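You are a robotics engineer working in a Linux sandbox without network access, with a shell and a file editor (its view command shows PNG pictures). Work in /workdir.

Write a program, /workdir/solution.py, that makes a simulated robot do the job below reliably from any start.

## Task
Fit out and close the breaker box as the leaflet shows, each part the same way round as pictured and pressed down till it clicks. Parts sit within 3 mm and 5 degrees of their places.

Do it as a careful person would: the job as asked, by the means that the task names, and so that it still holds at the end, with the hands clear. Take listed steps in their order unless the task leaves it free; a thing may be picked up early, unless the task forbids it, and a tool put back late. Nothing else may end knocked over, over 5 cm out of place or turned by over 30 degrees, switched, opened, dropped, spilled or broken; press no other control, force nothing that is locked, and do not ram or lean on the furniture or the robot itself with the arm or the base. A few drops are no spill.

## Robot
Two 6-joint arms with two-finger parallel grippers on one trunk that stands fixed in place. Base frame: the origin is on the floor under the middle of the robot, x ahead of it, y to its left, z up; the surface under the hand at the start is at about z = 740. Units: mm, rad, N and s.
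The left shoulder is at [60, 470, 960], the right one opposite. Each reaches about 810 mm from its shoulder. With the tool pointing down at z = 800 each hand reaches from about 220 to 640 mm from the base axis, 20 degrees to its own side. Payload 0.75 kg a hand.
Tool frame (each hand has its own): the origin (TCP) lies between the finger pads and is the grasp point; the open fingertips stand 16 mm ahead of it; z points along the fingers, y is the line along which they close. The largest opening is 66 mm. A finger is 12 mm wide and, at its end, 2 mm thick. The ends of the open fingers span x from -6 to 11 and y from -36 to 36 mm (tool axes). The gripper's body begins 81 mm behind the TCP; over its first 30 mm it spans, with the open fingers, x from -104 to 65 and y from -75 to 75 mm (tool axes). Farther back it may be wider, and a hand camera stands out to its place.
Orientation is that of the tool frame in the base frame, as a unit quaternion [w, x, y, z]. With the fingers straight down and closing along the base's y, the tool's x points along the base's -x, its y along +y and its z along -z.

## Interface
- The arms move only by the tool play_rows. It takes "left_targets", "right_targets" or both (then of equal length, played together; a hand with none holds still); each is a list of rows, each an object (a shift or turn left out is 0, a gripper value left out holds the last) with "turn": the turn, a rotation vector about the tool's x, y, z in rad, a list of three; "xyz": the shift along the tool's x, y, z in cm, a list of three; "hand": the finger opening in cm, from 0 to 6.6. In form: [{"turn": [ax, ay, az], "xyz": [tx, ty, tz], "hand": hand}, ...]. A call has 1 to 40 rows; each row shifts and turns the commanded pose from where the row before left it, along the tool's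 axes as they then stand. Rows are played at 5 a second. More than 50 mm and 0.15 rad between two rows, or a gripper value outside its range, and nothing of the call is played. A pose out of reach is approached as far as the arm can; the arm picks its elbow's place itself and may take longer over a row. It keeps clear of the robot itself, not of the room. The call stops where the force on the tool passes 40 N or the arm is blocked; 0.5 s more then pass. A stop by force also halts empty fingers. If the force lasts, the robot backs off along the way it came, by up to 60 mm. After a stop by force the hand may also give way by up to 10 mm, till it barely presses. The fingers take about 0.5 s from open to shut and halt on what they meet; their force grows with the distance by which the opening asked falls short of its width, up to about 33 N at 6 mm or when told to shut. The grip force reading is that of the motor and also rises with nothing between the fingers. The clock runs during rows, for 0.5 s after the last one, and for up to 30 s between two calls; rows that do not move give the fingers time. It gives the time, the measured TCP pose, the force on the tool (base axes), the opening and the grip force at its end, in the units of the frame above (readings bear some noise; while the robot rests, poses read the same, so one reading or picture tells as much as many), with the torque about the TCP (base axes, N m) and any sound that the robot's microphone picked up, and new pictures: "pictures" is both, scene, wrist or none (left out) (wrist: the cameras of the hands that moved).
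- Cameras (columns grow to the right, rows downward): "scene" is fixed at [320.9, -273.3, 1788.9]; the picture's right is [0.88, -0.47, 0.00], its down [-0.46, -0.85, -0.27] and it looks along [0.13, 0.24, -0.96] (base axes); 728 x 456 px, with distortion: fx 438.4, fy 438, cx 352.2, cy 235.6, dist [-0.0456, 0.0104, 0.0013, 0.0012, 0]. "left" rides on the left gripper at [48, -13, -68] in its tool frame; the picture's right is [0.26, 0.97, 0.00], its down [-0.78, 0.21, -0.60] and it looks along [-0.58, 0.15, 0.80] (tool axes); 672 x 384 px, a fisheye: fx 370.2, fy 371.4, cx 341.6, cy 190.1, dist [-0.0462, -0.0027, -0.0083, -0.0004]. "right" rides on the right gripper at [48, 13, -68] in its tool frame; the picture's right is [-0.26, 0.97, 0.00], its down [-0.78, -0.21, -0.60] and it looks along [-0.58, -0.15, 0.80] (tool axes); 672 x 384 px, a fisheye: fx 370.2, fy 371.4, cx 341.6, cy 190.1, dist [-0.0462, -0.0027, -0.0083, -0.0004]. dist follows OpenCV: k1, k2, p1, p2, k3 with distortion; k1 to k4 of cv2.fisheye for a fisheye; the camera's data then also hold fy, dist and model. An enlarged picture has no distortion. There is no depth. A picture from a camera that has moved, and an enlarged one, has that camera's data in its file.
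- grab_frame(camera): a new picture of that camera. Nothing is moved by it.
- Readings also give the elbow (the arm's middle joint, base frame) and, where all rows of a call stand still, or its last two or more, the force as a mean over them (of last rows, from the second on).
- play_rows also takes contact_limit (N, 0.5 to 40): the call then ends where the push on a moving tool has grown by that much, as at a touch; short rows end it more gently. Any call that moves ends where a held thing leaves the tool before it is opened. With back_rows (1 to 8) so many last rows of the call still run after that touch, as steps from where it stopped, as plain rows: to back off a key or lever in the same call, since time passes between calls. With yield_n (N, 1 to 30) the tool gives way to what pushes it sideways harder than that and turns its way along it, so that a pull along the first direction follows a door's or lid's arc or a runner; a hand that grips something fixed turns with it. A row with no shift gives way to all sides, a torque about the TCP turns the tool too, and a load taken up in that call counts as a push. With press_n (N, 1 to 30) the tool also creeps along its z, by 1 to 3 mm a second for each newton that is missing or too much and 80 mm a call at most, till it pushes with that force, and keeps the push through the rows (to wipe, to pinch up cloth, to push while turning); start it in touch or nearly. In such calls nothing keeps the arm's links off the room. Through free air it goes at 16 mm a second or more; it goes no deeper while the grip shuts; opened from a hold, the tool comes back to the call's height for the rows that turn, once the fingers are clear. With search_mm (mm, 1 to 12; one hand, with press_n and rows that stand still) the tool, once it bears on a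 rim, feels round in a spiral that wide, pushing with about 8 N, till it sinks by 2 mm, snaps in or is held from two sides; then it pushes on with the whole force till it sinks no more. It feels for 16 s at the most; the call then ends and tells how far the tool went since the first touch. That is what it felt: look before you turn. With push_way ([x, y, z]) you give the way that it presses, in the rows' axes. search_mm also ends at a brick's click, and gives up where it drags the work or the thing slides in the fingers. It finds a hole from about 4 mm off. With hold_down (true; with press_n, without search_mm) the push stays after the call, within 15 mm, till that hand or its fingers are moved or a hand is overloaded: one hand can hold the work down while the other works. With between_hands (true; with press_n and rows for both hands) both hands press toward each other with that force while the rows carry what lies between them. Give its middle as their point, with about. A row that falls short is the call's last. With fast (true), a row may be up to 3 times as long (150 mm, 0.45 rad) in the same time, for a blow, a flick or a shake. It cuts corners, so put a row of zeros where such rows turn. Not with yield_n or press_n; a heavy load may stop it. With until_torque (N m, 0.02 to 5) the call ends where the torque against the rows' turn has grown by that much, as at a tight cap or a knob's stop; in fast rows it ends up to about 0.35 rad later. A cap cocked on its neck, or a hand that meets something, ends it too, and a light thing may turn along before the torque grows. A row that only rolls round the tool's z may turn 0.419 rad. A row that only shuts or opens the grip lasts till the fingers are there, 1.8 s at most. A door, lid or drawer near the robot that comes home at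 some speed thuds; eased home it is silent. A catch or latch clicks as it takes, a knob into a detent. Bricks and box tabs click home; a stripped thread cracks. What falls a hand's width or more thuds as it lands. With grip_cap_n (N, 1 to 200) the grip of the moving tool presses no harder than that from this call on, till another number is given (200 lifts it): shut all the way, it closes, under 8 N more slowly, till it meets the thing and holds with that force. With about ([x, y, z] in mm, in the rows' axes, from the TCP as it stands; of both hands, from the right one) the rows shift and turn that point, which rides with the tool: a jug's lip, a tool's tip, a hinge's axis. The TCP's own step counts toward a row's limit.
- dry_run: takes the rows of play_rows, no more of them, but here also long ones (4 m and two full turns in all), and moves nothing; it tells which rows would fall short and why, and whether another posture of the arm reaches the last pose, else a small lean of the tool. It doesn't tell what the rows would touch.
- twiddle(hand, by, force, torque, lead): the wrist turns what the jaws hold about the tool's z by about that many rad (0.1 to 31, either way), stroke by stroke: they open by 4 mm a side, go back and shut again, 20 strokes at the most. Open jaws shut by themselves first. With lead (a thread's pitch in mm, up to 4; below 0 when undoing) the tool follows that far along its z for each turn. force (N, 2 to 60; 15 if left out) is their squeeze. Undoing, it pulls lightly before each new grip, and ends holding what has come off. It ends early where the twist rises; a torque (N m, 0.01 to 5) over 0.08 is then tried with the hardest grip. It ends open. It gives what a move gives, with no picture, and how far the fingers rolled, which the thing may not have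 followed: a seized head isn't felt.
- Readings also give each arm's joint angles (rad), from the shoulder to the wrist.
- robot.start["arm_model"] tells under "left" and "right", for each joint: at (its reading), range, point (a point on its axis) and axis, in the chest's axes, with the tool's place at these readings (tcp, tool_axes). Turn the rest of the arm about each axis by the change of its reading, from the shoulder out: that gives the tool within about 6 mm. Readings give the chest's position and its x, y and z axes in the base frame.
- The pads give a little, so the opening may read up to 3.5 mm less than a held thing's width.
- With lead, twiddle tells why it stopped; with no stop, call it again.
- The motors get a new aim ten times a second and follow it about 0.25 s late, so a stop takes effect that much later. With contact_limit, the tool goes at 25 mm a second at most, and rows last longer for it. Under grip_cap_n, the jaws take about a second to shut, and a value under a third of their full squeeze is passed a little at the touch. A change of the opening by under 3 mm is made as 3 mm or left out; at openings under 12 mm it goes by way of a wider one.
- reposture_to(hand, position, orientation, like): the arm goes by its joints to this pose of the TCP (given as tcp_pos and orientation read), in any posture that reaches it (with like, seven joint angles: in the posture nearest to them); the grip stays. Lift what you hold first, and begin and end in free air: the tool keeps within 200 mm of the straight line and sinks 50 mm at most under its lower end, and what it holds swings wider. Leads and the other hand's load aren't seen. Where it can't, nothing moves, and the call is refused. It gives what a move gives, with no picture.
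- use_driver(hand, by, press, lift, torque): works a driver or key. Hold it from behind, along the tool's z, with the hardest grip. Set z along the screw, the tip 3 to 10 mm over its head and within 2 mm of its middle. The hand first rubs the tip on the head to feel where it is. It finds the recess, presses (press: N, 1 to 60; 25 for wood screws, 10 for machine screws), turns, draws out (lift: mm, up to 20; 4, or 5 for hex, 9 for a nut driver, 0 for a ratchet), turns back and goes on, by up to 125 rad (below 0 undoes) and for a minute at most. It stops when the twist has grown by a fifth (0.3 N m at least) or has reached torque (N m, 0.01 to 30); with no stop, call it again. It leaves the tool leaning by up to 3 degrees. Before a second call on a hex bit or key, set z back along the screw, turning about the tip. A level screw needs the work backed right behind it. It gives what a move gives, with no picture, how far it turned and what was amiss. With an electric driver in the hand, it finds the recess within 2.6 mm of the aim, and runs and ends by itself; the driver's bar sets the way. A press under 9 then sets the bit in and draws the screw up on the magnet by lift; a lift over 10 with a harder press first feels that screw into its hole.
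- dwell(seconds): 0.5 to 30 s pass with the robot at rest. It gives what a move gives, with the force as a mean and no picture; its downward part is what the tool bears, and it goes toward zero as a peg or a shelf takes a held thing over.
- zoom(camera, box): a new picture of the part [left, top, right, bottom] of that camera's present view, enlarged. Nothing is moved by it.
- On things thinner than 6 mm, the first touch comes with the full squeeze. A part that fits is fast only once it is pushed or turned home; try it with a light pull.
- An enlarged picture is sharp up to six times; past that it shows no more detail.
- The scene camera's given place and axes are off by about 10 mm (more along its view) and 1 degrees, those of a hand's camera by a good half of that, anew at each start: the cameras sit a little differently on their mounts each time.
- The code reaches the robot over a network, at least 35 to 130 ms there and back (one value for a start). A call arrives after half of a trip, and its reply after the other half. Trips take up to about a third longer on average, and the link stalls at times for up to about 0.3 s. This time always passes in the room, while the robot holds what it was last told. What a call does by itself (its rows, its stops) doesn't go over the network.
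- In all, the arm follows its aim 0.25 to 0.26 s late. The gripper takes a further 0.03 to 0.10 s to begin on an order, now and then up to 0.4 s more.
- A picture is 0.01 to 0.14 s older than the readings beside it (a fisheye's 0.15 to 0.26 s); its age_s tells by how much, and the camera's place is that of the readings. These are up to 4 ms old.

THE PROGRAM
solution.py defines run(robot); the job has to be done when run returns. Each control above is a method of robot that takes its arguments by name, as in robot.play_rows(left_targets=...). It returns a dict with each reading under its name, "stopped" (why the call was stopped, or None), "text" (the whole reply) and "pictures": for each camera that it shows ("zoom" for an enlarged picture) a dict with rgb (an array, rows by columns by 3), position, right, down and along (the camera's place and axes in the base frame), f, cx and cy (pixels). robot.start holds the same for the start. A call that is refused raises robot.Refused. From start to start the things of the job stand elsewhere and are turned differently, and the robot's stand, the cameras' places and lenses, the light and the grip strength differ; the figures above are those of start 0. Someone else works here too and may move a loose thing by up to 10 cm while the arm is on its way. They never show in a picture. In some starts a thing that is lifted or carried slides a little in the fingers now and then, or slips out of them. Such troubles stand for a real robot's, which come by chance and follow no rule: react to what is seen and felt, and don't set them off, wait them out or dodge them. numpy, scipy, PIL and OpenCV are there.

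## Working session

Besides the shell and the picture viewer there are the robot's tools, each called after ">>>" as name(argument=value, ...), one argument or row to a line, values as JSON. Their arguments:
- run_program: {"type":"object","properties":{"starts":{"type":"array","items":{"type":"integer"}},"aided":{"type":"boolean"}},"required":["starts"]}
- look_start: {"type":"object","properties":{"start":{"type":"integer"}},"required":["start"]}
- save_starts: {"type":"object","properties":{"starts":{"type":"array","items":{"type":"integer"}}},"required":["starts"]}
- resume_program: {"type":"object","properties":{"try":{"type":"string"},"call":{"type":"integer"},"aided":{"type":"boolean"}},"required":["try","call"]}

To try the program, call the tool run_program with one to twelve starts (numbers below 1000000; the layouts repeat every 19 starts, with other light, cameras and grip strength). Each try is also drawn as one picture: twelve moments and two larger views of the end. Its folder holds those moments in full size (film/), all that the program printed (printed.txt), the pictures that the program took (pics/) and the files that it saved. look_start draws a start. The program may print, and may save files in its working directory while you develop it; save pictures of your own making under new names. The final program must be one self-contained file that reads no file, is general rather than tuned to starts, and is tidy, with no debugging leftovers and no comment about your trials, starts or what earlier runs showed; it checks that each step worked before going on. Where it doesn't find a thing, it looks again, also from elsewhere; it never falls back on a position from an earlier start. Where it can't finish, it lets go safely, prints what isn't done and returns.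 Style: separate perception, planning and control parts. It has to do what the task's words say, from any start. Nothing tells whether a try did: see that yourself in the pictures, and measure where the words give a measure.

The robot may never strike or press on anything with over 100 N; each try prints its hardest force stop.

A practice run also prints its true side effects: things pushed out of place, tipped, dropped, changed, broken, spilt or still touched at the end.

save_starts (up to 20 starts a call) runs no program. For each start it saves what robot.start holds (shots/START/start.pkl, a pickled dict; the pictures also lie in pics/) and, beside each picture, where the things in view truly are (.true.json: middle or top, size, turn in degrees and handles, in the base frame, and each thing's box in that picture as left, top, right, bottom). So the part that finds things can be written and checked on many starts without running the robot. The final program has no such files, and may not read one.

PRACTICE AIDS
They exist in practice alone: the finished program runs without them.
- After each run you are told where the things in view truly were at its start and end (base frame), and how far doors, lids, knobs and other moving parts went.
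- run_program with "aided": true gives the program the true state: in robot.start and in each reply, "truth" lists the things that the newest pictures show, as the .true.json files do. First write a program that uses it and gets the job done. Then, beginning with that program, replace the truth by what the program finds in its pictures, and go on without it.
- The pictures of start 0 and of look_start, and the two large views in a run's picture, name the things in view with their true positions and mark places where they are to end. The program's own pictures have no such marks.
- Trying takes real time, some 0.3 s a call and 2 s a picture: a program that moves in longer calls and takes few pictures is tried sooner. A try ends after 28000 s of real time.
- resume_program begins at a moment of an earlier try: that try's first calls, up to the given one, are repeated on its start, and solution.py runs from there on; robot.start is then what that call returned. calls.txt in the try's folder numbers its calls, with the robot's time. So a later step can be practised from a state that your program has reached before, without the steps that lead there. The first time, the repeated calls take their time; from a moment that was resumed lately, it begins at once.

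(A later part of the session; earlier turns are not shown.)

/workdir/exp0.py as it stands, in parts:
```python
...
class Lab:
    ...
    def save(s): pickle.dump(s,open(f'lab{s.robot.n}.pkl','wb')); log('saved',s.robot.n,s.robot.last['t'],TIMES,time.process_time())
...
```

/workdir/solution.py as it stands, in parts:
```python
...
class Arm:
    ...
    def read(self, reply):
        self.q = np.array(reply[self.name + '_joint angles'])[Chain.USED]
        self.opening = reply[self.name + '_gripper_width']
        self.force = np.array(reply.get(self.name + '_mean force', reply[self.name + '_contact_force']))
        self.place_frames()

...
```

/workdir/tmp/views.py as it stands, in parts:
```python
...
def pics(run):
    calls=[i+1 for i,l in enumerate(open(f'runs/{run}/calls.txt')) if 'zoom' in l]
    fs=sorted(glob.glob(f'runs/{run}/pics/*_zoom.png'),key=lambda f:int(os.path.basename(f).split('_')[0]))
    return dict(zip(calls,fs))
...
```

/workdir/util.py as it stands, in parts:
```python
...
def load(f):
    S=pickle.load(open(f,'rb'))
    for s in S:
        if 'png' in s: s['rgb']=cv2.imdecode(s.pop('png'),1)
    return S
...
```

View /workdir/tmp/c328.png

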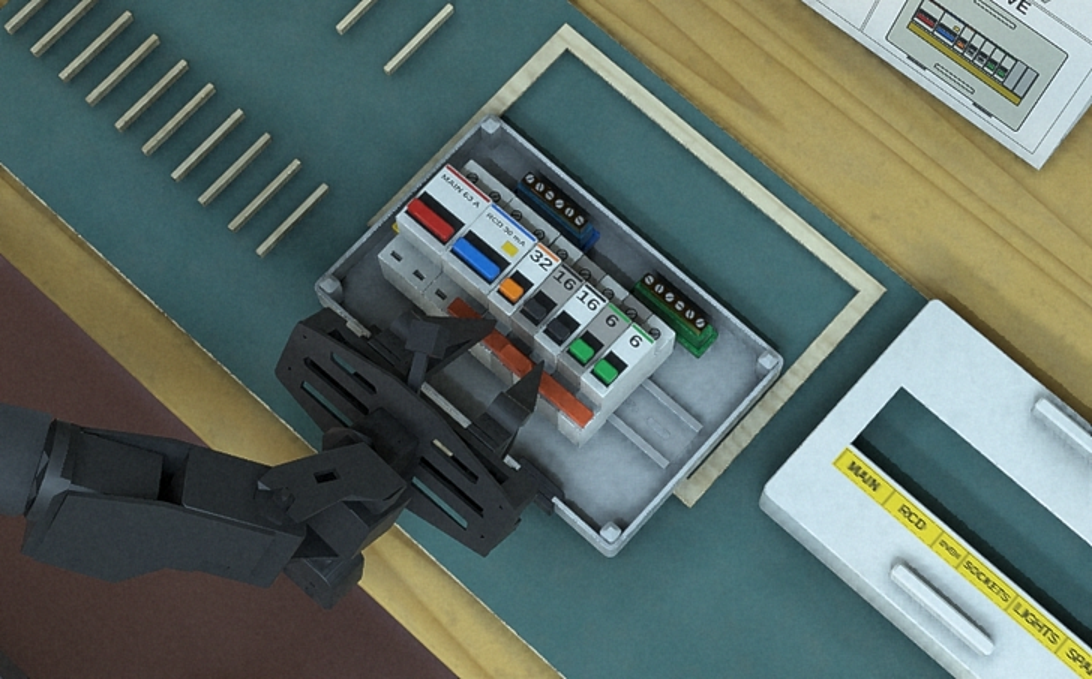

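>>> run_program(
  starts=[332,333,334,335,336,337,338,339,345,351],
)

```text
start 332: the program ran to its end; ended at 2266 s after 1529 calls; force stops 12, the hardest at 40 N; side effects: none; picture: runs/069_start332/film.png
truly, at the start (base frame, mm): neutral bar middle [466.0, -137.0, 754.0], turned -16.0 degrees; earth bar middle [480.0, -280.0, 763.0], turned -90.0 degrees; cable entry middle [367.0, -78.0, 747.0], turned 84.0 degrees; cable entry middle [410.0, -253.0, 755.0], turned 151.0 degrees; red-lever main switch middle [689.0, 369.0, 766.0], turned -9.0 degrees; blue-lever safety switch middle [683.0, 236.0, 766.0], turned -12.0 degrees; orange-lever breaker middle [475.0, 300.0, 783.0], turned -90.0 degrees; black-lever breaker middle [475.0, 400.0, 783.0], turned -90.0 degrees; black-lever breaker middle [475.0, 250.0, 783.0], turned -90.0 degrees; green-lever breaker middle [475.0, 350.0, 783.0], turned -90.0 degrees; green-lever breaker middle [475.0, 200.0, 783.0], turned -90.0 degrees; comb busbar middle [428.0, 20.0, 763.0], turned -90.0 degrees; front cover middle [668.0, -272.0, 778.0], turned -95.0 degrees; blanking plate middle [418.0, -305.0, 754.0], turned -90.0 degrees; blanking plate middle [407.0, -401.0, 751.0], turned -147.0 degrees; breaker box board middle [540.0, 20.0, 748.0], turned -90.0 degrees
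truly, at the end (base frame, mm): neutral bar middle [654.0, 68.0, 766.0], turned 91.0 degrees; earth bar middle [654.0, -28.0, 766.0], turned -90.0 degrees; cable entry middle [519.0, -40.0, 763.0], turned -90.0 degrees; cable entry middle [519.0, 80.0, 763.0], turned -90.0 degrees; red-lever main switch middle [596.0, 101.0, 790.0], turned -90.0 degrees; blue-lever safety switch middle [595.0, 65.0, 789.0], turned -90.0 degrees; orange-lever breaker middle [596.0, 38.0, 789.0], turned -90.0 degrees; black-lever breaker middle [596.0, 2.0, 790.0], turned -91.0 degrees; black-lever breaker middle [596.0, 20.0, 789.0], turned -90.0 degrees; green-lever breaker middle [596.0, -34.0, 790.0], turned -91.0 degrees; green-lever breaker middle [596.0, -16.0, 789.0], turned -91.0 degrees; comb busbar middle [560.0, 11.0, 799.0], turned -90.0 degrees; front cover middle [596.0, 20.0, 802.0], turned -90.0 degrees; blanking plate middle [596.0, -70.0, 820.0], turned 90.0 degrees; blanking plate middle [596.0, -52.0, 820.0], turned 90.0 degrees; brown carton left bottom flap middle [433.0, -875.0, 748.0], turned to 0.0 degrees (shut 90.0, open 0.0)
truly, parts that move: brown carton left bottom flap turns from 90 (shut) to 0 (open) degrees: 0 at the start, 0 to 0 on the way, 0 at the end
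Setback: the cable entry is not where it was
Setback: the blanking plate does not go home
The breaker box is fitted out and closed.

start 333: the program ran to its end; ended at 1386 s after 912 calls; force stops 1, the hardest at 40 N; side effects: none; picture: runs/069_start333/film.png
truly, at the start (base frame, mm): neutral bar middle [430.0, -185.0, 763.0], turned -90.0 degrees; earth bar middle [430.0, -280.0, 763.0], turned -90.0 degrees; cable entry middle [368.0, -165.0, 757.0], turned -90.0 degrees; cable entry middle [368.0, -230.0, 757.0], turned -90.0 degrees; red-lever main switch middle [627.0, 381.0, 766.0], turned 55.0 degrees; blue-lever safety switch middle [571.0, 207.0, 786.0], turned 21.0 degrees; orange-lever breaker middle [425.0, 300.0, 783.0], turned -90.0 degrees; black-lever breaker middle [425.0, 400.0, 783.0], turned -90.0 degrees; black-lever breaker middle [425.0, 250.0, 783.0], turned -90.0 degrees; green-lever breaker middle [425.0, 350.0, 783.0], turned -90.0 degrees; green-lever breaker middle [425.0, 200.0, 783.0], turned -90.0 degrees; comb busbar middle [379.0, 20.0, 763.0], turned -90.0 degrees; front cover middle [560.0, -260.0, 778.0], turned -90.0 degrees; blanking plate middle [368.0, -305.0, 754.0], turned -90.0 degrees; blanking plate middle [348.0, -384.0, 754.0], turned -105.0 degrees; breaker box board middle [490.0, 20.0, 748.0], turned -90.0 degrees
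truly, at the end (base frame, mm): neutral bar middle [604.0, 67.0, 766.0], turned 90.0 degrees; earth bar middle [605.0, -29.0, 766.0], turned -90.0 degrees; cable entry middle [470.0, 79.0, 763.0], turned -90.0 degrees; cable entry middle [470.0, -41.0, 763.0], turned 90.0 degrees; red-lever main switch middle [546.0, 100.0, 790.0], turned -90.0 degrees; blue-lever safety switch middle [547.0, 64.0, 789.0], turned -90.0 degrees; orange-lever breaker middle [547.0, 37.0, 790.0], turned -90.0 degrees; black-lever breaker middle [547.0, 1.0, 790.0], turned -90.0 degrees; black-lever breaker middle [547.0, 19.0, 790.0], turned -90.0 degrees; green-lever breaker middle [547.0, -17.0, 790.0], turned -90.0 degrees; green-lever breaker middle [547.0, -35.0, 790.0], turned -90.0 degrees; comb busbar middle [511.0, 10.0, 799.0], turned -89.0 degrees; front cover middle [547.0, 19.0, 802.0], turned -90.0 degrees; blanking plate middle [547.0, -53.0, 820.0], turned 90.0 degrees; blanking plate middle [547.0, -71.0, 820.0], turned 90.0 degrees; brown carton left bottom flap middle [383.0, -875.0, 748.0], turned to 0.0 degrees (shut 90.0, open 0.0)
truly, parts that move: brown carton left bottom flap turns from 90 (shut) to 0 (open) degrees: 0 at the start, 0 to 0 on the way, 0 at the end
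The breaker box is fitted out and closed.

start 334: the program ran to its end; ended at 1904 s after 1198 calls; force stops 1, the hardest at 40 N; side effects: none; picture: runs/069_start334/film.png
truly, at the start (base frame, mm): neutral bar middle [480.0, -185.0, 763.0], turned -90.0 degrees; earth bar middle [472.0, -238.0, 754.0], turned -177.0 degrees; cable entry middle [401.0, -36.0, 755.0], turned -86.0 degrees; cable entry middle [409.0, -153.0, 755.0], turned 166.0 degrees; red-lever main switch middle [615.0, 365.0, 783.0], turned -90.0 degrees; blue-lever safety switch middle [701.0, 363.0, 766.0], turned -6.0 degrees; orange-lever breaker middle [475.0, 300.0, 783.0], turned -90.0 degrees; black-lever breaker middle [475.0, 400.0, 783.0], turned -90.0 degrees; black-lever breaker middle [475.0, 250.0, 783.0], turned -90.0 degrees; green-lever breaker middle [475.0, 350.0, 783.0], turned -90.0 degrees; green-lever breaker middle [475.0, 200.0, 783.0], turned -90.0 degrees; comb busbar middle [428.0, 20.0, 763.0], turned -90.0 degrees; front cover middle [610.0, -260.0, 778.0], turned -90.0 degrees; blanking plate middle [418.0, -305.0, 754.0], turned -90.0 degrees; blanking plate middle [440.0, -372.0, 754.0], turned -9.0 degrees; breaker box board middle [540.0, 20.0, 748.0], turned -90.0 degrees
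truly, at the end (base frame, mm): neutral bar middle [655.0, 67.0, 766.0], turned -90.0 degrees; earth bar middle [655.0, -29.0, 766.0], turned 90.0 degrees; cable entry middle [520.0, -41.0, 763.0], turned -90.0 degrees; cable entry middle [520.0, 79.0, 763.0], turned -90.0 degrees; red-lever main switch middle [597.0, 100.0, 790.0], turned -89.0 degrees; blue-lever safety switch middle [597.0, 64.0, 790.0], turned -89.0 degrees; orange-lever breaker middle [597.0, 37.0, 789.0], turned -89.0 degrees; black-lever breaker middle [597.0, 1.0, 790.0], turned -90.0 degrees; black-lever breaker middle [597.0, 19.0, 790.0], turned -90.0 degrees; green-lever breaker middle [597.0, -35.0, 790.0], turned -90.0 degrees; green-lever breaker middle [597.0, -17.0, 790.0], turned -91.0 degrees; comb busbar middle [561.0, 10.0, 799.0], turned -89.0 degrees; front cover middle [597.0, 19.0, 802.0], turned -90.0 degrees; blanking plate middle [597.0, -71.0, 820.0], turned 90.0 degrees; blanking plate middle [597.0, -53.0, 820.0], turned -90.0 degrees; brown carton left bottom flap middle [433.0, -875.0, 748.0], turned to 0.0 degrees (shut 90.0, open 0.0)
truly, parts that move: brown carton left bottom flap turns from 90 (shut) to 0 (open) degrees: 0 at the start, 0 to 0 on the way, 0 at the end
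Setback: the right arm was stopped: stopped in row 1 (right hand): the held thing left the tool; the commanded pose is now the measured one
Setback: the cable entry is not where it was
The breaker box is fitted out and closed.

start 335: the program ran to its end; ended at 2424 s after 1524 calls; force stops 0; side effects: none; picture: runs/069_start335/film.png
truly, at the start (base frame, mm): neutral bar middle [480.0, -235.0, 763.0], turned -90.0 degrees; earth bar middle [480.0, -330.0, 763.0], turned -90.0 degrees; cable entry middle [475.0, -77.0, 755.0], turned -164.0 degrees; cable entry middle [366.0, -152.0, 747.0], turned 88.0 degrees; red-lever main switch middle [698.0, 287.0, 766.0], turned 0.0 degrees; blue-lever safety switch middle [701.0, 197.0, 766.0], turned 0.0 degrees; orange-lever breaker middle [475.0, 250.0, 783.0], turned -90.0 degrees; black-lever breaker middle [475.0, 350.0, 783.0], turned -90.0 degrees; black-lever breaker middle [475.0, 200.0, 783.0], turned -90.0 degrees; green-lever breaker middle [475.0, 300.0, 783.0], turned -90.0 degrees; green-lever breaker middle [475.0, 150.0, 783.0], turned -90.0 degrees; comb busbar middle [428.0, -30.0, 763.0], turned -90.0 degrees; front cover middle [610.0, -310.0, 778.0], turned -90.0 degrees; blanking plate middle [418.0, -355.0, 754.0], turned -90.0 degrees; blanking plate middle [395.0, -453.0, 751.0], turned -6.0 degrees; breaker box board middle [540.0, -30.0, 748.0], turned -90.0 degrees
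truly, at the end (base frame, mm): neutral bar middle [655.0, 20.0, 766.0], turned -90.0 degrees; earth bar middle [655.0, -76.0, 766.0], turned -90.0 degrees; cable entry middle [520.0, 32.0, 763.0], turned 89.0 degrees; cable entry middle [520.0, -88.0, 763.0], turned 90.0 degrees; red-lever main switch middle [597.0, 53.0, 790.0], turned -90.0 degrees; blue-lever safety switch middle [597.0, 17.0, 790.0], turned -89.0 degrees; orange-lever breaker middle [597.0, -10.0, 790.0], turned -90.0 degrees; black-lever breaker middle [597.0, -46.0, 790.0], turned -90.0 degrees; black-lever breaker middle [597.0, -28.0, 790.0], turned -90.0 degrees; green-lever breaker middle [597.0, -64.0, 790.0], turned -90.0 degrees; green-lever breaker middle [597.0, -82.0, 790.0], turned -90.0 degrees; comb busbar middle [561.0, -37.0, 799.0], turned -90.0 degrees; front cover middle [597.0, -28.0, 802.0], turned -90.0 degrees; blanking plate middle [597.0, -100.0, 820.0], turned 90.0 degrees; blanking plate middle [597.0, -118.0, 820.0], turned -90.0 degrees; brown carton left bottom flap middle [433.0, -925.0, 748.0], turned to 0.0 degrees (shut 90.0, open 0.0)
truly, parts that move: brown carton left bottom flap turns from 90 (shut) to 0 (open) degrees: 0 at the start, 0 to 0 on the way, 0 at the end
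Setback: the cable entry is not where it was
Setback: the main switch had to be pushed free
Setback: there is no hold on the safety switch
The breaker box is fitted out and closed.

start 336: the program ran to its end; ended at 1664 s after 1074 calls; force stops 1, the hardest at 40 N; side effects: none; picture: runs/069_start336/film.png
truly, at the start (base frame, mm): neutral bar middle [430.0, -135.0, 763.0], turned -90.0 degrees; earth bar middle [427.0, -201.0, 754.0], turned -173.0 degrees; cable entry middle [368.0, -115.0, 757.0], turned -90.0 degrees; cable entry middle [310.0, -255.0, 747.0], turned 110.0 degrees; red-lever main switch middle [663.0, 376.0, 764.0], turned 0.0 degrees; blue-lever safety switch middle [676.0, 190.0, 762.0], turned 6.0 degrees; orange-lever breaker middle [425.0, 350.0, 783.0], turned -90.0 degrees; black-lever breaker middle [425.0, 450.0, 783.0], turned -90.0 degrees; black-lever breaker middle [425.0, 300.0, 783.0], turned -90.0 degrees; green-lever breaker middle [425.0, 400.0, 783.0], turned -90.0 degrees; green-lever breaker middle [425.0, 250.0, 783.0], turned -90.0 degrees; comb busbar middle [322.0, -129.0, 747.0], turned -89.0 degrees; front cover middle [560.0, -210.0, 778.0], turned -90.0 degrees; blanking plate middle [368.0, -255.0, 754.0], turned -90.0 degrees; blanking plate middle [368.0, -305.0, 754.0], turned -90.0 degrees; breaker box board middle [490.0, 70.0, 748.0], turned -90.0 degrees
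truly, at the end (base frame, mm): neutral bar middle [604.0, 117.0, 766.0], turned -90.0 degrees; earth bar middle [604.0, 21.0, 766.0], turned 90.0 degrees; cable entry middle [470.0, 129.0, 763.0], turned -90.0 degrees; cable entry middle [470.0, 9.0, 763.0], turned 90.0 degrees; red-lever main switch middle [546.0, 150.0, 790.0], turned -90.0 degrees; blue-lever safety switch middle [546.0, 114.0, 790.0], turned -90.0 degrees; orange-lever breaker middle [546.0, 87.0, 790.0], turned -90.0 degrees; black-lever breaker middle [546.0, 51.0, 790.0], turned -90.0 degrees; black-lever breaker middle [546.0, 69.0, 790.0], turned -91.0 degrees; green-lever breaker middle [546.0, 15.0, 790.0], turned -90.0 degrees; green-lever breaker middle [546.0, 33.0, 790.0], turned -90.0 degrees; comb busbar middle [511.0, 60.0, 799.0], turned -90.0 degrees; front cover middle [546.0, 69.0, 802.0], turned -90.0 degrees; blanking plate middle [546.0, -3.0, 820.0], turned 90.0 degrees; blanking plate middle [546.0, -21.0, 820.0], turned 90.0 degrees; brown carton left bottom flap middle [383.0, -825.0, 748.0], turned to 0.0 degrees (shut 90.0, open 0.0)
truly, parts that move: brown carton left bottom flap turns from 90 (shut) to 0 (open) degrees: 0 at the start, 0 to 0 on the way, 0 at the end
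Setback: the left arm was stopped: stopped in row 6 (left hand): the held thing left the tool; the commanded pose is now the measured one
The breaker box is fitted out and closed.

start 337: the program ran to its end; ended at 2240 s after 1505 calls; force stops 0; side effects: none; picture: runs/069_start337/film.png
truly, at the start (base frame, mm): neutral bar middle [380.0, -235.0, 763.0], turned -90.0 degrees; earth bar middle [329.0, -182.0, 754.0], turned -9.0 degrees; cable entry middle [282.0, -81.0, 755.0], turned -51.0 degrees; cable entry middle [318.0, -280.0, 757.0], turned -90.0 degrees; red-lever main switch middle [578.0, 317.0, 766.0], turned 21.0 degrees; blue-lever safety switch middle [588.0, 162.0, 766.0], turned 7.0 degrees; orange-lever breaker middle [375.0, 250.0, 783.0], turned -90.0 degrees; black-lever breaker middle [375.0, 350.0, 783.0], turned -90.0 degrees; black-lever breaker middle [375.0, 200.0, 783.0], turned -90.0 degrees; green-lever breaker middle [375.0, 300.0, 783.0], turned -90.0 degrees; green-lever breaker middle [375.0, 150.0, 783.0], turned -90.0 degrees; comb busbar middle [329.0, -30.0, 763.0], turned -90.0 degrees; front cover middle [510.0, -310.0, 778.0], turned -90.0 degrees; blanking plate middle [318.0, -355.0, 754.0], turned -90.0 degrees; blanking plate middle [343.0, -425.0, 754.0], turned 134.0 degrees; breaker box board middle [440.0, -30.0, 748.0], turned -90.0 degrees
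truly, at the end (base frame, mm): neutral bar middle [553.0, 18.0, 766.0], turned -90.0 degrees; earth bar middle [553.0, -78.0, 766.0], turned 90.0 degrees; cable entry middle [418.0, -89.0, 763.0], turned -90.0 degrees; cable entry middle [419.0, 31.0, 763.0], turned 90.0 degrees; red-lever main switch middle [495.0, 51.0, 790.0], turned -90.0 degrees; blue-lever safety switch middle [495.0, 15.0, 790.0], turned -90.0 degrees; orange-lever breaker middle [495.0, -12.0, 790.0], turned -90.0 degrees; black-lever breaker middle [495.0, -48.0, 790.0], turned -90.0 degrees; black-lever breaker middle [495.0, -30.0, 790.0], turned -90.0 degrees; green-lever breaker middle [495.0, -84.0, 790.0], turned -90.0 degrees; green-lever breaker middle [495.0, -66.0, 790.0], turned -90.0 degrees; comb busbar middle [459.0, -38.0, 799.0], turned -90.0 degrees; front cover middle [495.0, -30.0, 802.0], turned -90.0 degrees; blanking plate middle [495.0, -120.0, 820.0], turned -90.0 degrees; blanking plate middle [495.0, -102.0, 820.0], turned 90.0 degrees; red tape gun middle [454.0, -731.0, 769.0], turned 10.0 degrees
Setback: the cable entry does not go home
Setback: the cable entry does not click
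Setback: the cable entry cannot be turned the right way
Setback: the earth bar is not where it was
The breaker box is fitted out and closed.

start 338: the program ran to its end; ended at 1414 s after 906 calls; force stops 1, the hardest at 40 N; side effects: none; picture: runs/069_start338/film.png
truly, at the start (base frame, mm): neutral bar middle [430.0, -185.0, 763.0], turned -90.0 degrees; earth bar middle [394.0, -244.0, 754.0], turned 7.0 degrees; cable entry middle [368.0, -165.0, 757.0], turned -90.0 degrees; cable entry middle [319.0, -247.0, 752.0], turned 39.0 degrees; red-lever main switch middle [658.0, 354.0, 764.0], turned 0.0 degrees; blue-lever safety switch middle [565.0, 235.0, 783.0], turned -90.0 degrees; orange-lever breaker middle [425.0, 300.0, 783.0], turned -90.0 degrees; black-lever breaker middle [425.0, 400.0, 783.0], turned -90.0 degrees; black-lever breaker middle [425.0, 250.0, 783.0], turned -90.0 degrees; green-lever breaker middle [425.0, 350.0, 783.0], turned -90.0 degrees; green-lever breaker middle [425.0, 200.0, 783.0], turned -90.0 degrees; comb busbar middle [378.0, 20.0, 763.0], turned -90.0 degrees; front cover middle [560.0, -260.0, 778.0], turned -90.0 degrees; blanking plate middle [368.0, -305.0, 754.0], turned -90.0 degrees; blanking plate middle [319.0, -402.0, 746.0], turned 8.0 degrees; breaker box board middle [490.0, 20.0, 748.0], turned -90.0 degrees
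truly, at the end (base frame, mm): neutral bar middle [605.0, 67.0, 766.0], turned -89.0 degrees; earth bar middle [605.0, -29.0, 766.0], turned 89.0 degrees; cable entry middle [470.0, 79.0, 763.0], turned -90.0 degrees; cable entry middle [470.0, -41.0, 763.0], turned -90.0 degrees; red-lever main switch middle [547.0, 100.0, 790.0], turned -90.0 degrees; blue-lever safety switch middle [547.0, 64.0, 790.0], turned -90.0 degrees; orange-lever breaker middle [547.0, 37.0, 790.0], turned -90.0 degrees; black-lever breaker middle [547.0, 1.0, 790.0], turned -90.0 degrees; black-lever breaker middle [547.0, 19.0, 790.0], turned -90.0 degrees; green-lever breaker middle [547.0, -35.0, 790.0], turned -90.0 degrees; green-lever breaker middle [547.0, -17.0, 789.0], turned -90.0 degrees; comb busbar middle [511.0, 10.0, 799.0], turned -90.0 degrees; front cover middle [547.0, 19.0, 802.0], turned -90.0 degrees; blanking plate middle [546.0, -71.0, 820.0], turned 90.0 degrees; blanking plate middle [546.0, -53.0, 820.0], turned -90.0 degrees; brown carton left bottom flap middle [383.0, -875.0, 748.0], turned to 0.0 degrees (shut 90.0, open 0.0)
truly, parts that move: brown carton left bottom flap turns from 90 (shut) to 0 (open) degrees: 0 at the start, 0 to 0 on the way, 0 at the end
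Setback: the left arm was stopped: stopped in row 35 (left hand): the held thing left the tool; the commanded pose is now the measured one
The breaker box is fitted out and closed.

start 339: the program ran to its end; ended at 1959 s after 1359 calls; force stops 0; side effects: none; picture: runs/069_start339/film.png
truly, at the start (base frame, mm): neutral bar middle [530.0, -135.0, 763.0], turned -90.0 degrees; earth bar middle [530.0, -230.0, 763.0], turned -90.0 degrees; cable entry middle [438.0, -98.0, 755.0], turned -36.0 degrees; cable entry middle [468.0, -180.0, 757.0], turned -90.0 degrees; red-lever main switch middle [738.0, 381.0, 766.0], turned -4.0 degrees; blue-lever safety switch middle [738.0, 293.0, 766.0], turned 12.0 degrees; orange-lever breaker middle [525.0, 350.0, 783.0], turned -90.0 degrees; black-lever breaker middle [525.0, 450.0, 783.0], turned -90.0 degrees; black-lever breaker middle [525.0, 300.0, 783.0], turned -90.0 degrees; green-lever breaker middle [525.0, 400.0, 783.0], turned -90.0 degrees; green-lever breaker middle [525.0, 250.0, 783.0], turned -90.0 degrees; comb busbar middle [478.0, 70.0, 763.0], turned -90.0 degrees; front cover middle [660.0, -210.0, 778.0], turned -90.0 degrees; blanking plate middle [468.0, -255.0, 754.0], turned -90.0 degrees; blanking plate middle [488.0, -343.0, 753.0], turned -65.0 degrees; breaker box board middle [590.0, 70.0, 748.0], turned -90.0 degrees
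truly, at the end (base frame, mm): cable entry middle [570.0, 9.0, 763.0], turned 90.0 degrees; cable entry middle [570.0, 129.0, 763.0], turned -90.0 degrees; red-lever main switch middle [646.0, 150.0, 790.0], turned -90.0 degrees; blue-lever safety switch middle [646.0, 114.0, 790.0], turned -90.0 degrees; orange-lever breaker middle [647.0, 87.0, 790.0], turned -90.0 degrees; black-lever breaker middle [646.0, 51.0, 790.0], turned -91.0 degrees; black-lever breaker middle [646.0, 69.0, 790.0], turned -91.0 degrees; green-lever breaker middle [646.0, 15.0, 790.0], turned -90.0 degrees; green-lever breaker middle [646.0, 33.0, 789.0], turned -91.0 degrees; comb busbar middle [611.0, 60.0, 799.0], turned -90.0 degrees; front cover middle [646.0, 69.0, 802.0], turned -90.0 degrees; blanking plate middle [646.0, -21.0, 820.0], turned -91.0 degrees; blanking plate middle [646.0, -3.0, 820.0], turned 89.0 degrees; brown carton left bottom flap middle [483.0, -825.0, 748.0], turned to 0.0 degrees (shut 90.0, open 0.0); brown carton front bottom flap middle [479.0, -860.0, 742.0], turned to 0.0 degrees (shut 90.0, open 0.0)
truly, parts that move: brown carton left bottom flap turns from 90 (shut) to 0 (open) degrees: 0 at the start, 0 to 0 on the way, 0 at the end; brown carton front bottom flap turns from 90 (shut) to 0 (open) degrees: 0 at the start, 0 to 0 on the way, 0 at the end
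Setback: the blanking plate does not go home
Setback: the blanking plate does not go home
The breaker box is fitted out and closed.

start 345: the program ran to its end; ended at 1584 s after 1059 calls; force stops 0; side effects: none; picture: runs/069_start345/film.png
truly, at the start (base frame, mm): neutral bar middle [321.0, -77.0, 750.0], turned -88.0 degrees; earth bar middle [430.0, -330.0, 763.0], turned -90.0 degrees; cable entry middle [368.0, -215.0, 757.0], turned -90.0 degrees; cable entry middle [424.0, -183.0, 755.0], turned 176.0 degrees; red-lever main switch middle [660.0, 320.0, 764.0], turned 0.0 degrees; blue-lever safety switch middle [667.0, 135.0, 763.0], turned 0.0 degrees; orange-lever breaker middle [425.0, 250.0, 783.0], turned -90.0 degrees; black-lever breaker middle [425.0, 350.0, 783.0], turned -90.0 degrees; black-lever breaker middle [425.0, 200.0, 783.0], turned -90.0 degrees; green-lever breaker middle [425.0, 300.0, 783.0], turned -90.0 degrees; green-lever breaker middle [425.0, 150.0, 783.0], turned -90.0 degrees; comb busbar middle [378.0, -30.0, 763.0], turned -90.0 degrees; front cover middle [560.0, -310.0, 778.0], turned -90.0 degrees; blanking plate middle [368.0, -355.0, 754.0], turned -90.0 degrees; blanking plate middle [428.0, -417.0, 754.0], turned -123.0 degrees; breaker box board middle [490.0, -30.0, 748.0], turned -90.0 degrees
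truly, at the end (base frame, mm): neutral bar middle [604.0, 19.0, 766.0], turned 89.0 degrees; earth bar middle [604.0, -77.0, 766.0], turned 90.0 degrees; cable entry middle [470.0, 31.0, 763.0], turned -90.0 degrees; cable entry middle [470.0, -89.0, 763.0], turned -89.0 degrees; red-lever main switch middle [546.0, 52.0, 790.0], turned -90.0 degrees; blue-lever safety switch middle [546.0, 16.0, 790.0], turned -90.0 degrees; orange-lever breaker middle [546.0, -11.0, 790.0], turned -90.0 degrees; black-lever breaker middle [546.0, -29.0, 790.0], turned -90.0 degrees; black-lever breaker middle [546.0, -47.0, 790.0], turned -91.0 degrees; green-lever breaker middle [546.0, -83.0, 790.0], turned -90.0 degrees; green-lever breaker middle [546.0, -65.0, 789.0], turned -91.0 degrees; comb busbar middle [511.0, -38.0, 799.0], turned -90.0 degrees; front cover middle [546.0, -29.0, 802.0], turned -90.0 degrees; blanking plate middle [546.0, -119.0, 820.0], turned 90.0 degrees; blanking plate middle [546.0, -101.0, 820.0], turned 90.0 degrees; brown carton left bottom flap middle [383.0, -925.0, 748.0], turned to 0.0 degrees (shut 90.0, open 0.0)
truly, parts that move: brown carton left bottom flap turns from 90 (shut) to 0 (open) degrees: 0 at the start, 0 to 0 on the way, 0 at the end
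Setback: the left arm was stopped: stopped in row 6 (left hand): the held thing left the tool; the commanded pose is now the measured one
The breaker box is fitted out and closed.

start 351: the program ran to its end; ended at 2003 s after 1479 calls; force stops 2, the hardest at 42 N; side effects: none; picture: runs/069_start351/film.png
truly, at the start (base frame, mm): neutral bar middle [466.0, -137.0, 754.0], turned -16.0 degrees; earth bar middle [480.0, -280.0, 763.0], turned -90.0 degrees; cable entry middle [367.0, -78.0, 747.0], turned 84.0 degrees; cable entry middle [410.0, -253.0, 755.0], turned 151.0 degrees; red-lever main switch middle [689.0, 369.0, 766.0], turned -9.0 degrees; blue-lever safety switch middle [683.0, 236.0, 766.0], turned -12.0 degrees; orange-lever breaker middle [475.0, 300.0, 783.0], turned -90.0 degrees; black-lever breaker middle [475.0, 400.0, 783.0], turned -90.0 degrees; black-lever breaker middle [475.0, 250.0, 783.0], turned -90.0 degrees; green-lever breaker middle [475.0, 350.0, 783.0], turned -90.0 degrees; green-lever breaker middle [475.0, 200.0, 783.0], turned -90.0 degrees; comb busbar middle [428.0, 20.0, 763.0], turned -90.0 degrees; front cover middle [668.0, -272.0, 778.0], turned -95.0 degrees; blanking plate middle [418.0, -305.0, 754.0], turned -90.0 degrees; blanking plate middle [407.0, -401.0, 751.0], turned -147.0 degrees; breaker box board middle [540.0, 20.0, 748.0], turned -90.0 degrees
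truly, at the end (base frame, mm): neutral bar middle [654.0, 68.0, 766.0], turned -90.0 degrees; earth bar middle [654.0, -28.0, 766.0], turned -90.0 degrees; cable entry middle [519.0, -40.0, 763.0], turned 90.0 degrees; cable entry middle [519.0, 80.0, 763.0], turned 90.0 degrees; red-lever main switch middle [596.0, 101.0, 789.0], turned -90.0 degrees; blue-lever safety switch middle [595.0, 65.0, 789.0], turned -90.0 degrees; orange-lever breaker middle [596.0, 38.0, 789.0], turned -89.0 degrees; black-lever breaker middle [596.0, 2.0, 790.0], turned -90.0 degrees; black-lever breaker middle [596.0, 20.0, 790.0], turned -90.0 degrees; green-lever breaker middle [596.0, -16.0, 790.0], turned -90.0 degrees; green-lever breaker middle [596.0, -34.0, 790.0], turned -90.0 degrees; comb busbar middle [560.0, 11.0, 799.0], turned -90.0 degrees; front cover middle [596.0, 20.0, 802.0], turned -90.0 degrees; blanking plate middle [596.0, -52.0, 820.0], turned 90.0 degrees; blanking plate middle [596.0, -70.0, 820.0], turned 89.0 degrees; brown carton left bottom flap middle [433.0, -875.0, 748.0], turned to 0.0 degrees (shut 90.0, open 0.0)
truly, parts that move: brown carton left bottom flap turns from 90 (shut) to 0 (open) degrees: 0 at the start, 0 to 0 on the way, 0 at the end
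Setback: the left arm was stopped: stopped in row 6 (left hand): the held thing left the tool; the commanded pose is now the measured one
Setback: the left arm was stopped: stopped in row 5 (left hand): the held thing left the tool; the commanded pose is now the measured one
Setback: the green breaker does not go home
The breaker box is fitted out and closed.
```

```bash
cd /workdir; cmp solution.py bak/final067.py && echo same; python3 - <<'E'
exec(open('tmp/views.py').read())
run='069_start339'; P=pics(run)
J={k:json.load(open(P[k][:-3]+'json')) for k in P}
ks=[k for k in sorted(P) if J[k]['position'][2]>1500 and 950<J[k]['f']<1400]
ks=[ks[int(i)] for i in np.linspace(len(ks)*0.45,len(ks)-1,6)]
ims=[np.array(Image.open(P[k]).convert('RGB').resize((640,400))) for k in ks]
Image.fromarray(np.vstack([np.hstack(ims[i:i+2]) for i in (0,2,4)])).save('tmp/c339.png'); print(ks)
E
for w in "left the tool" "does not go home\|does not click" "not where it was"; do echo "$w: $(grep -l "$w" runs/06[89]_start*/printed.txt | wc -l)"; done; grep -l "fitted out and closed" runs/06[89]_start*/printed.txt | wc -l
```

```text
same
[867, 1025, 1180, 1189, 1288, 1356]
left the tool: 9
does not go home\|does not click: 6
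not where it was: 6
20
```

View /workdir/tmp/c339.png

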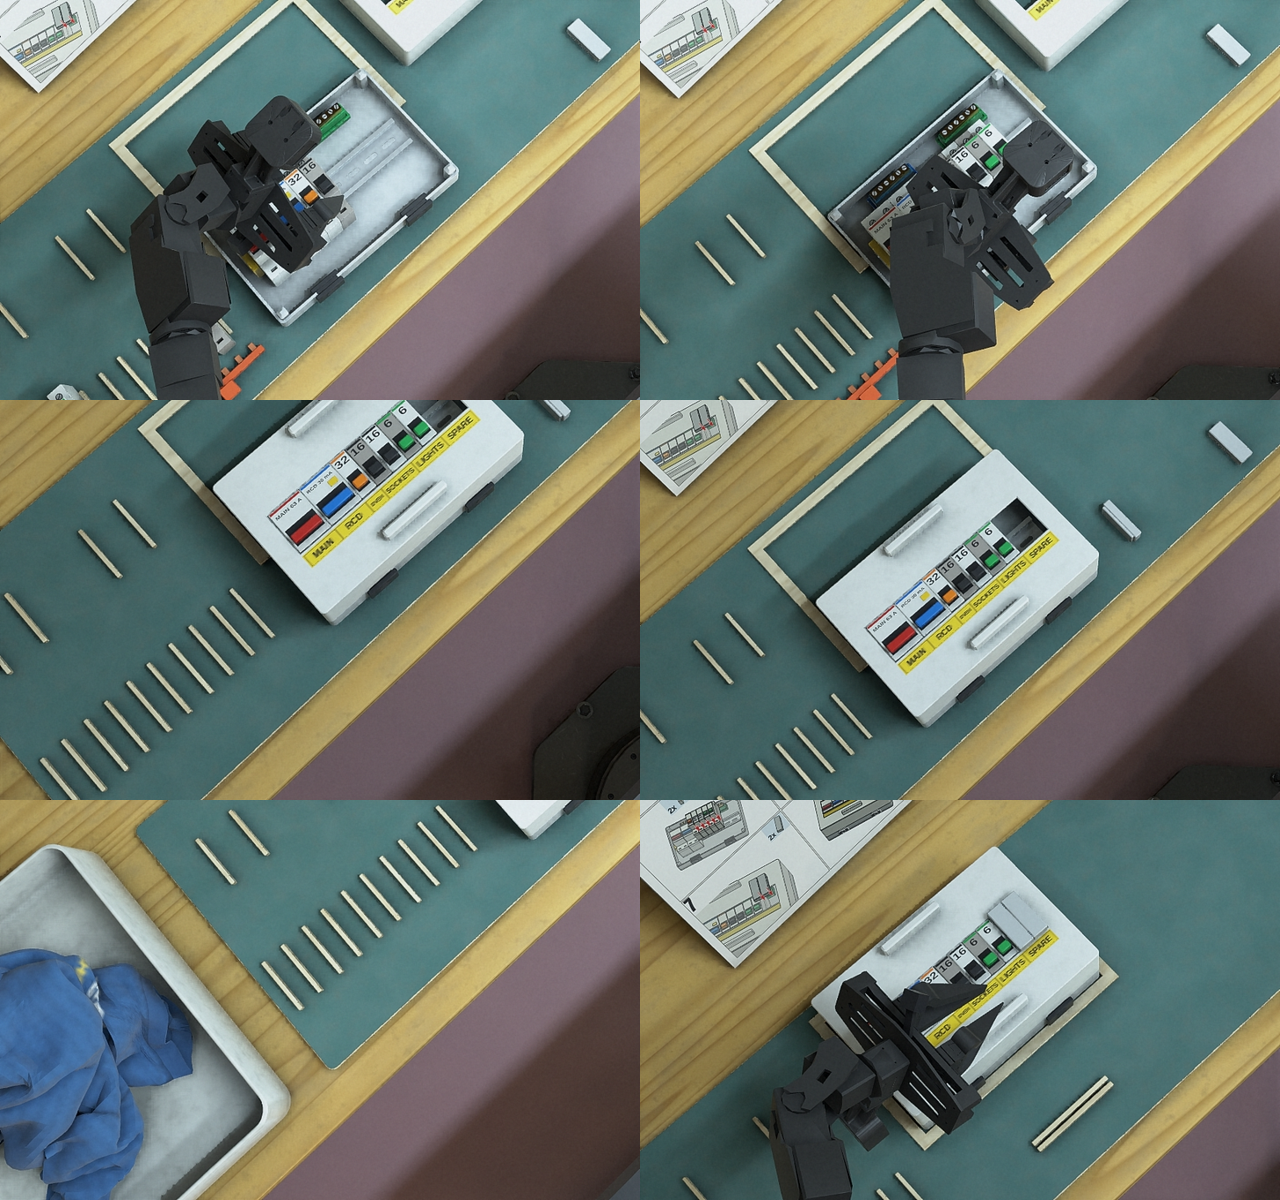

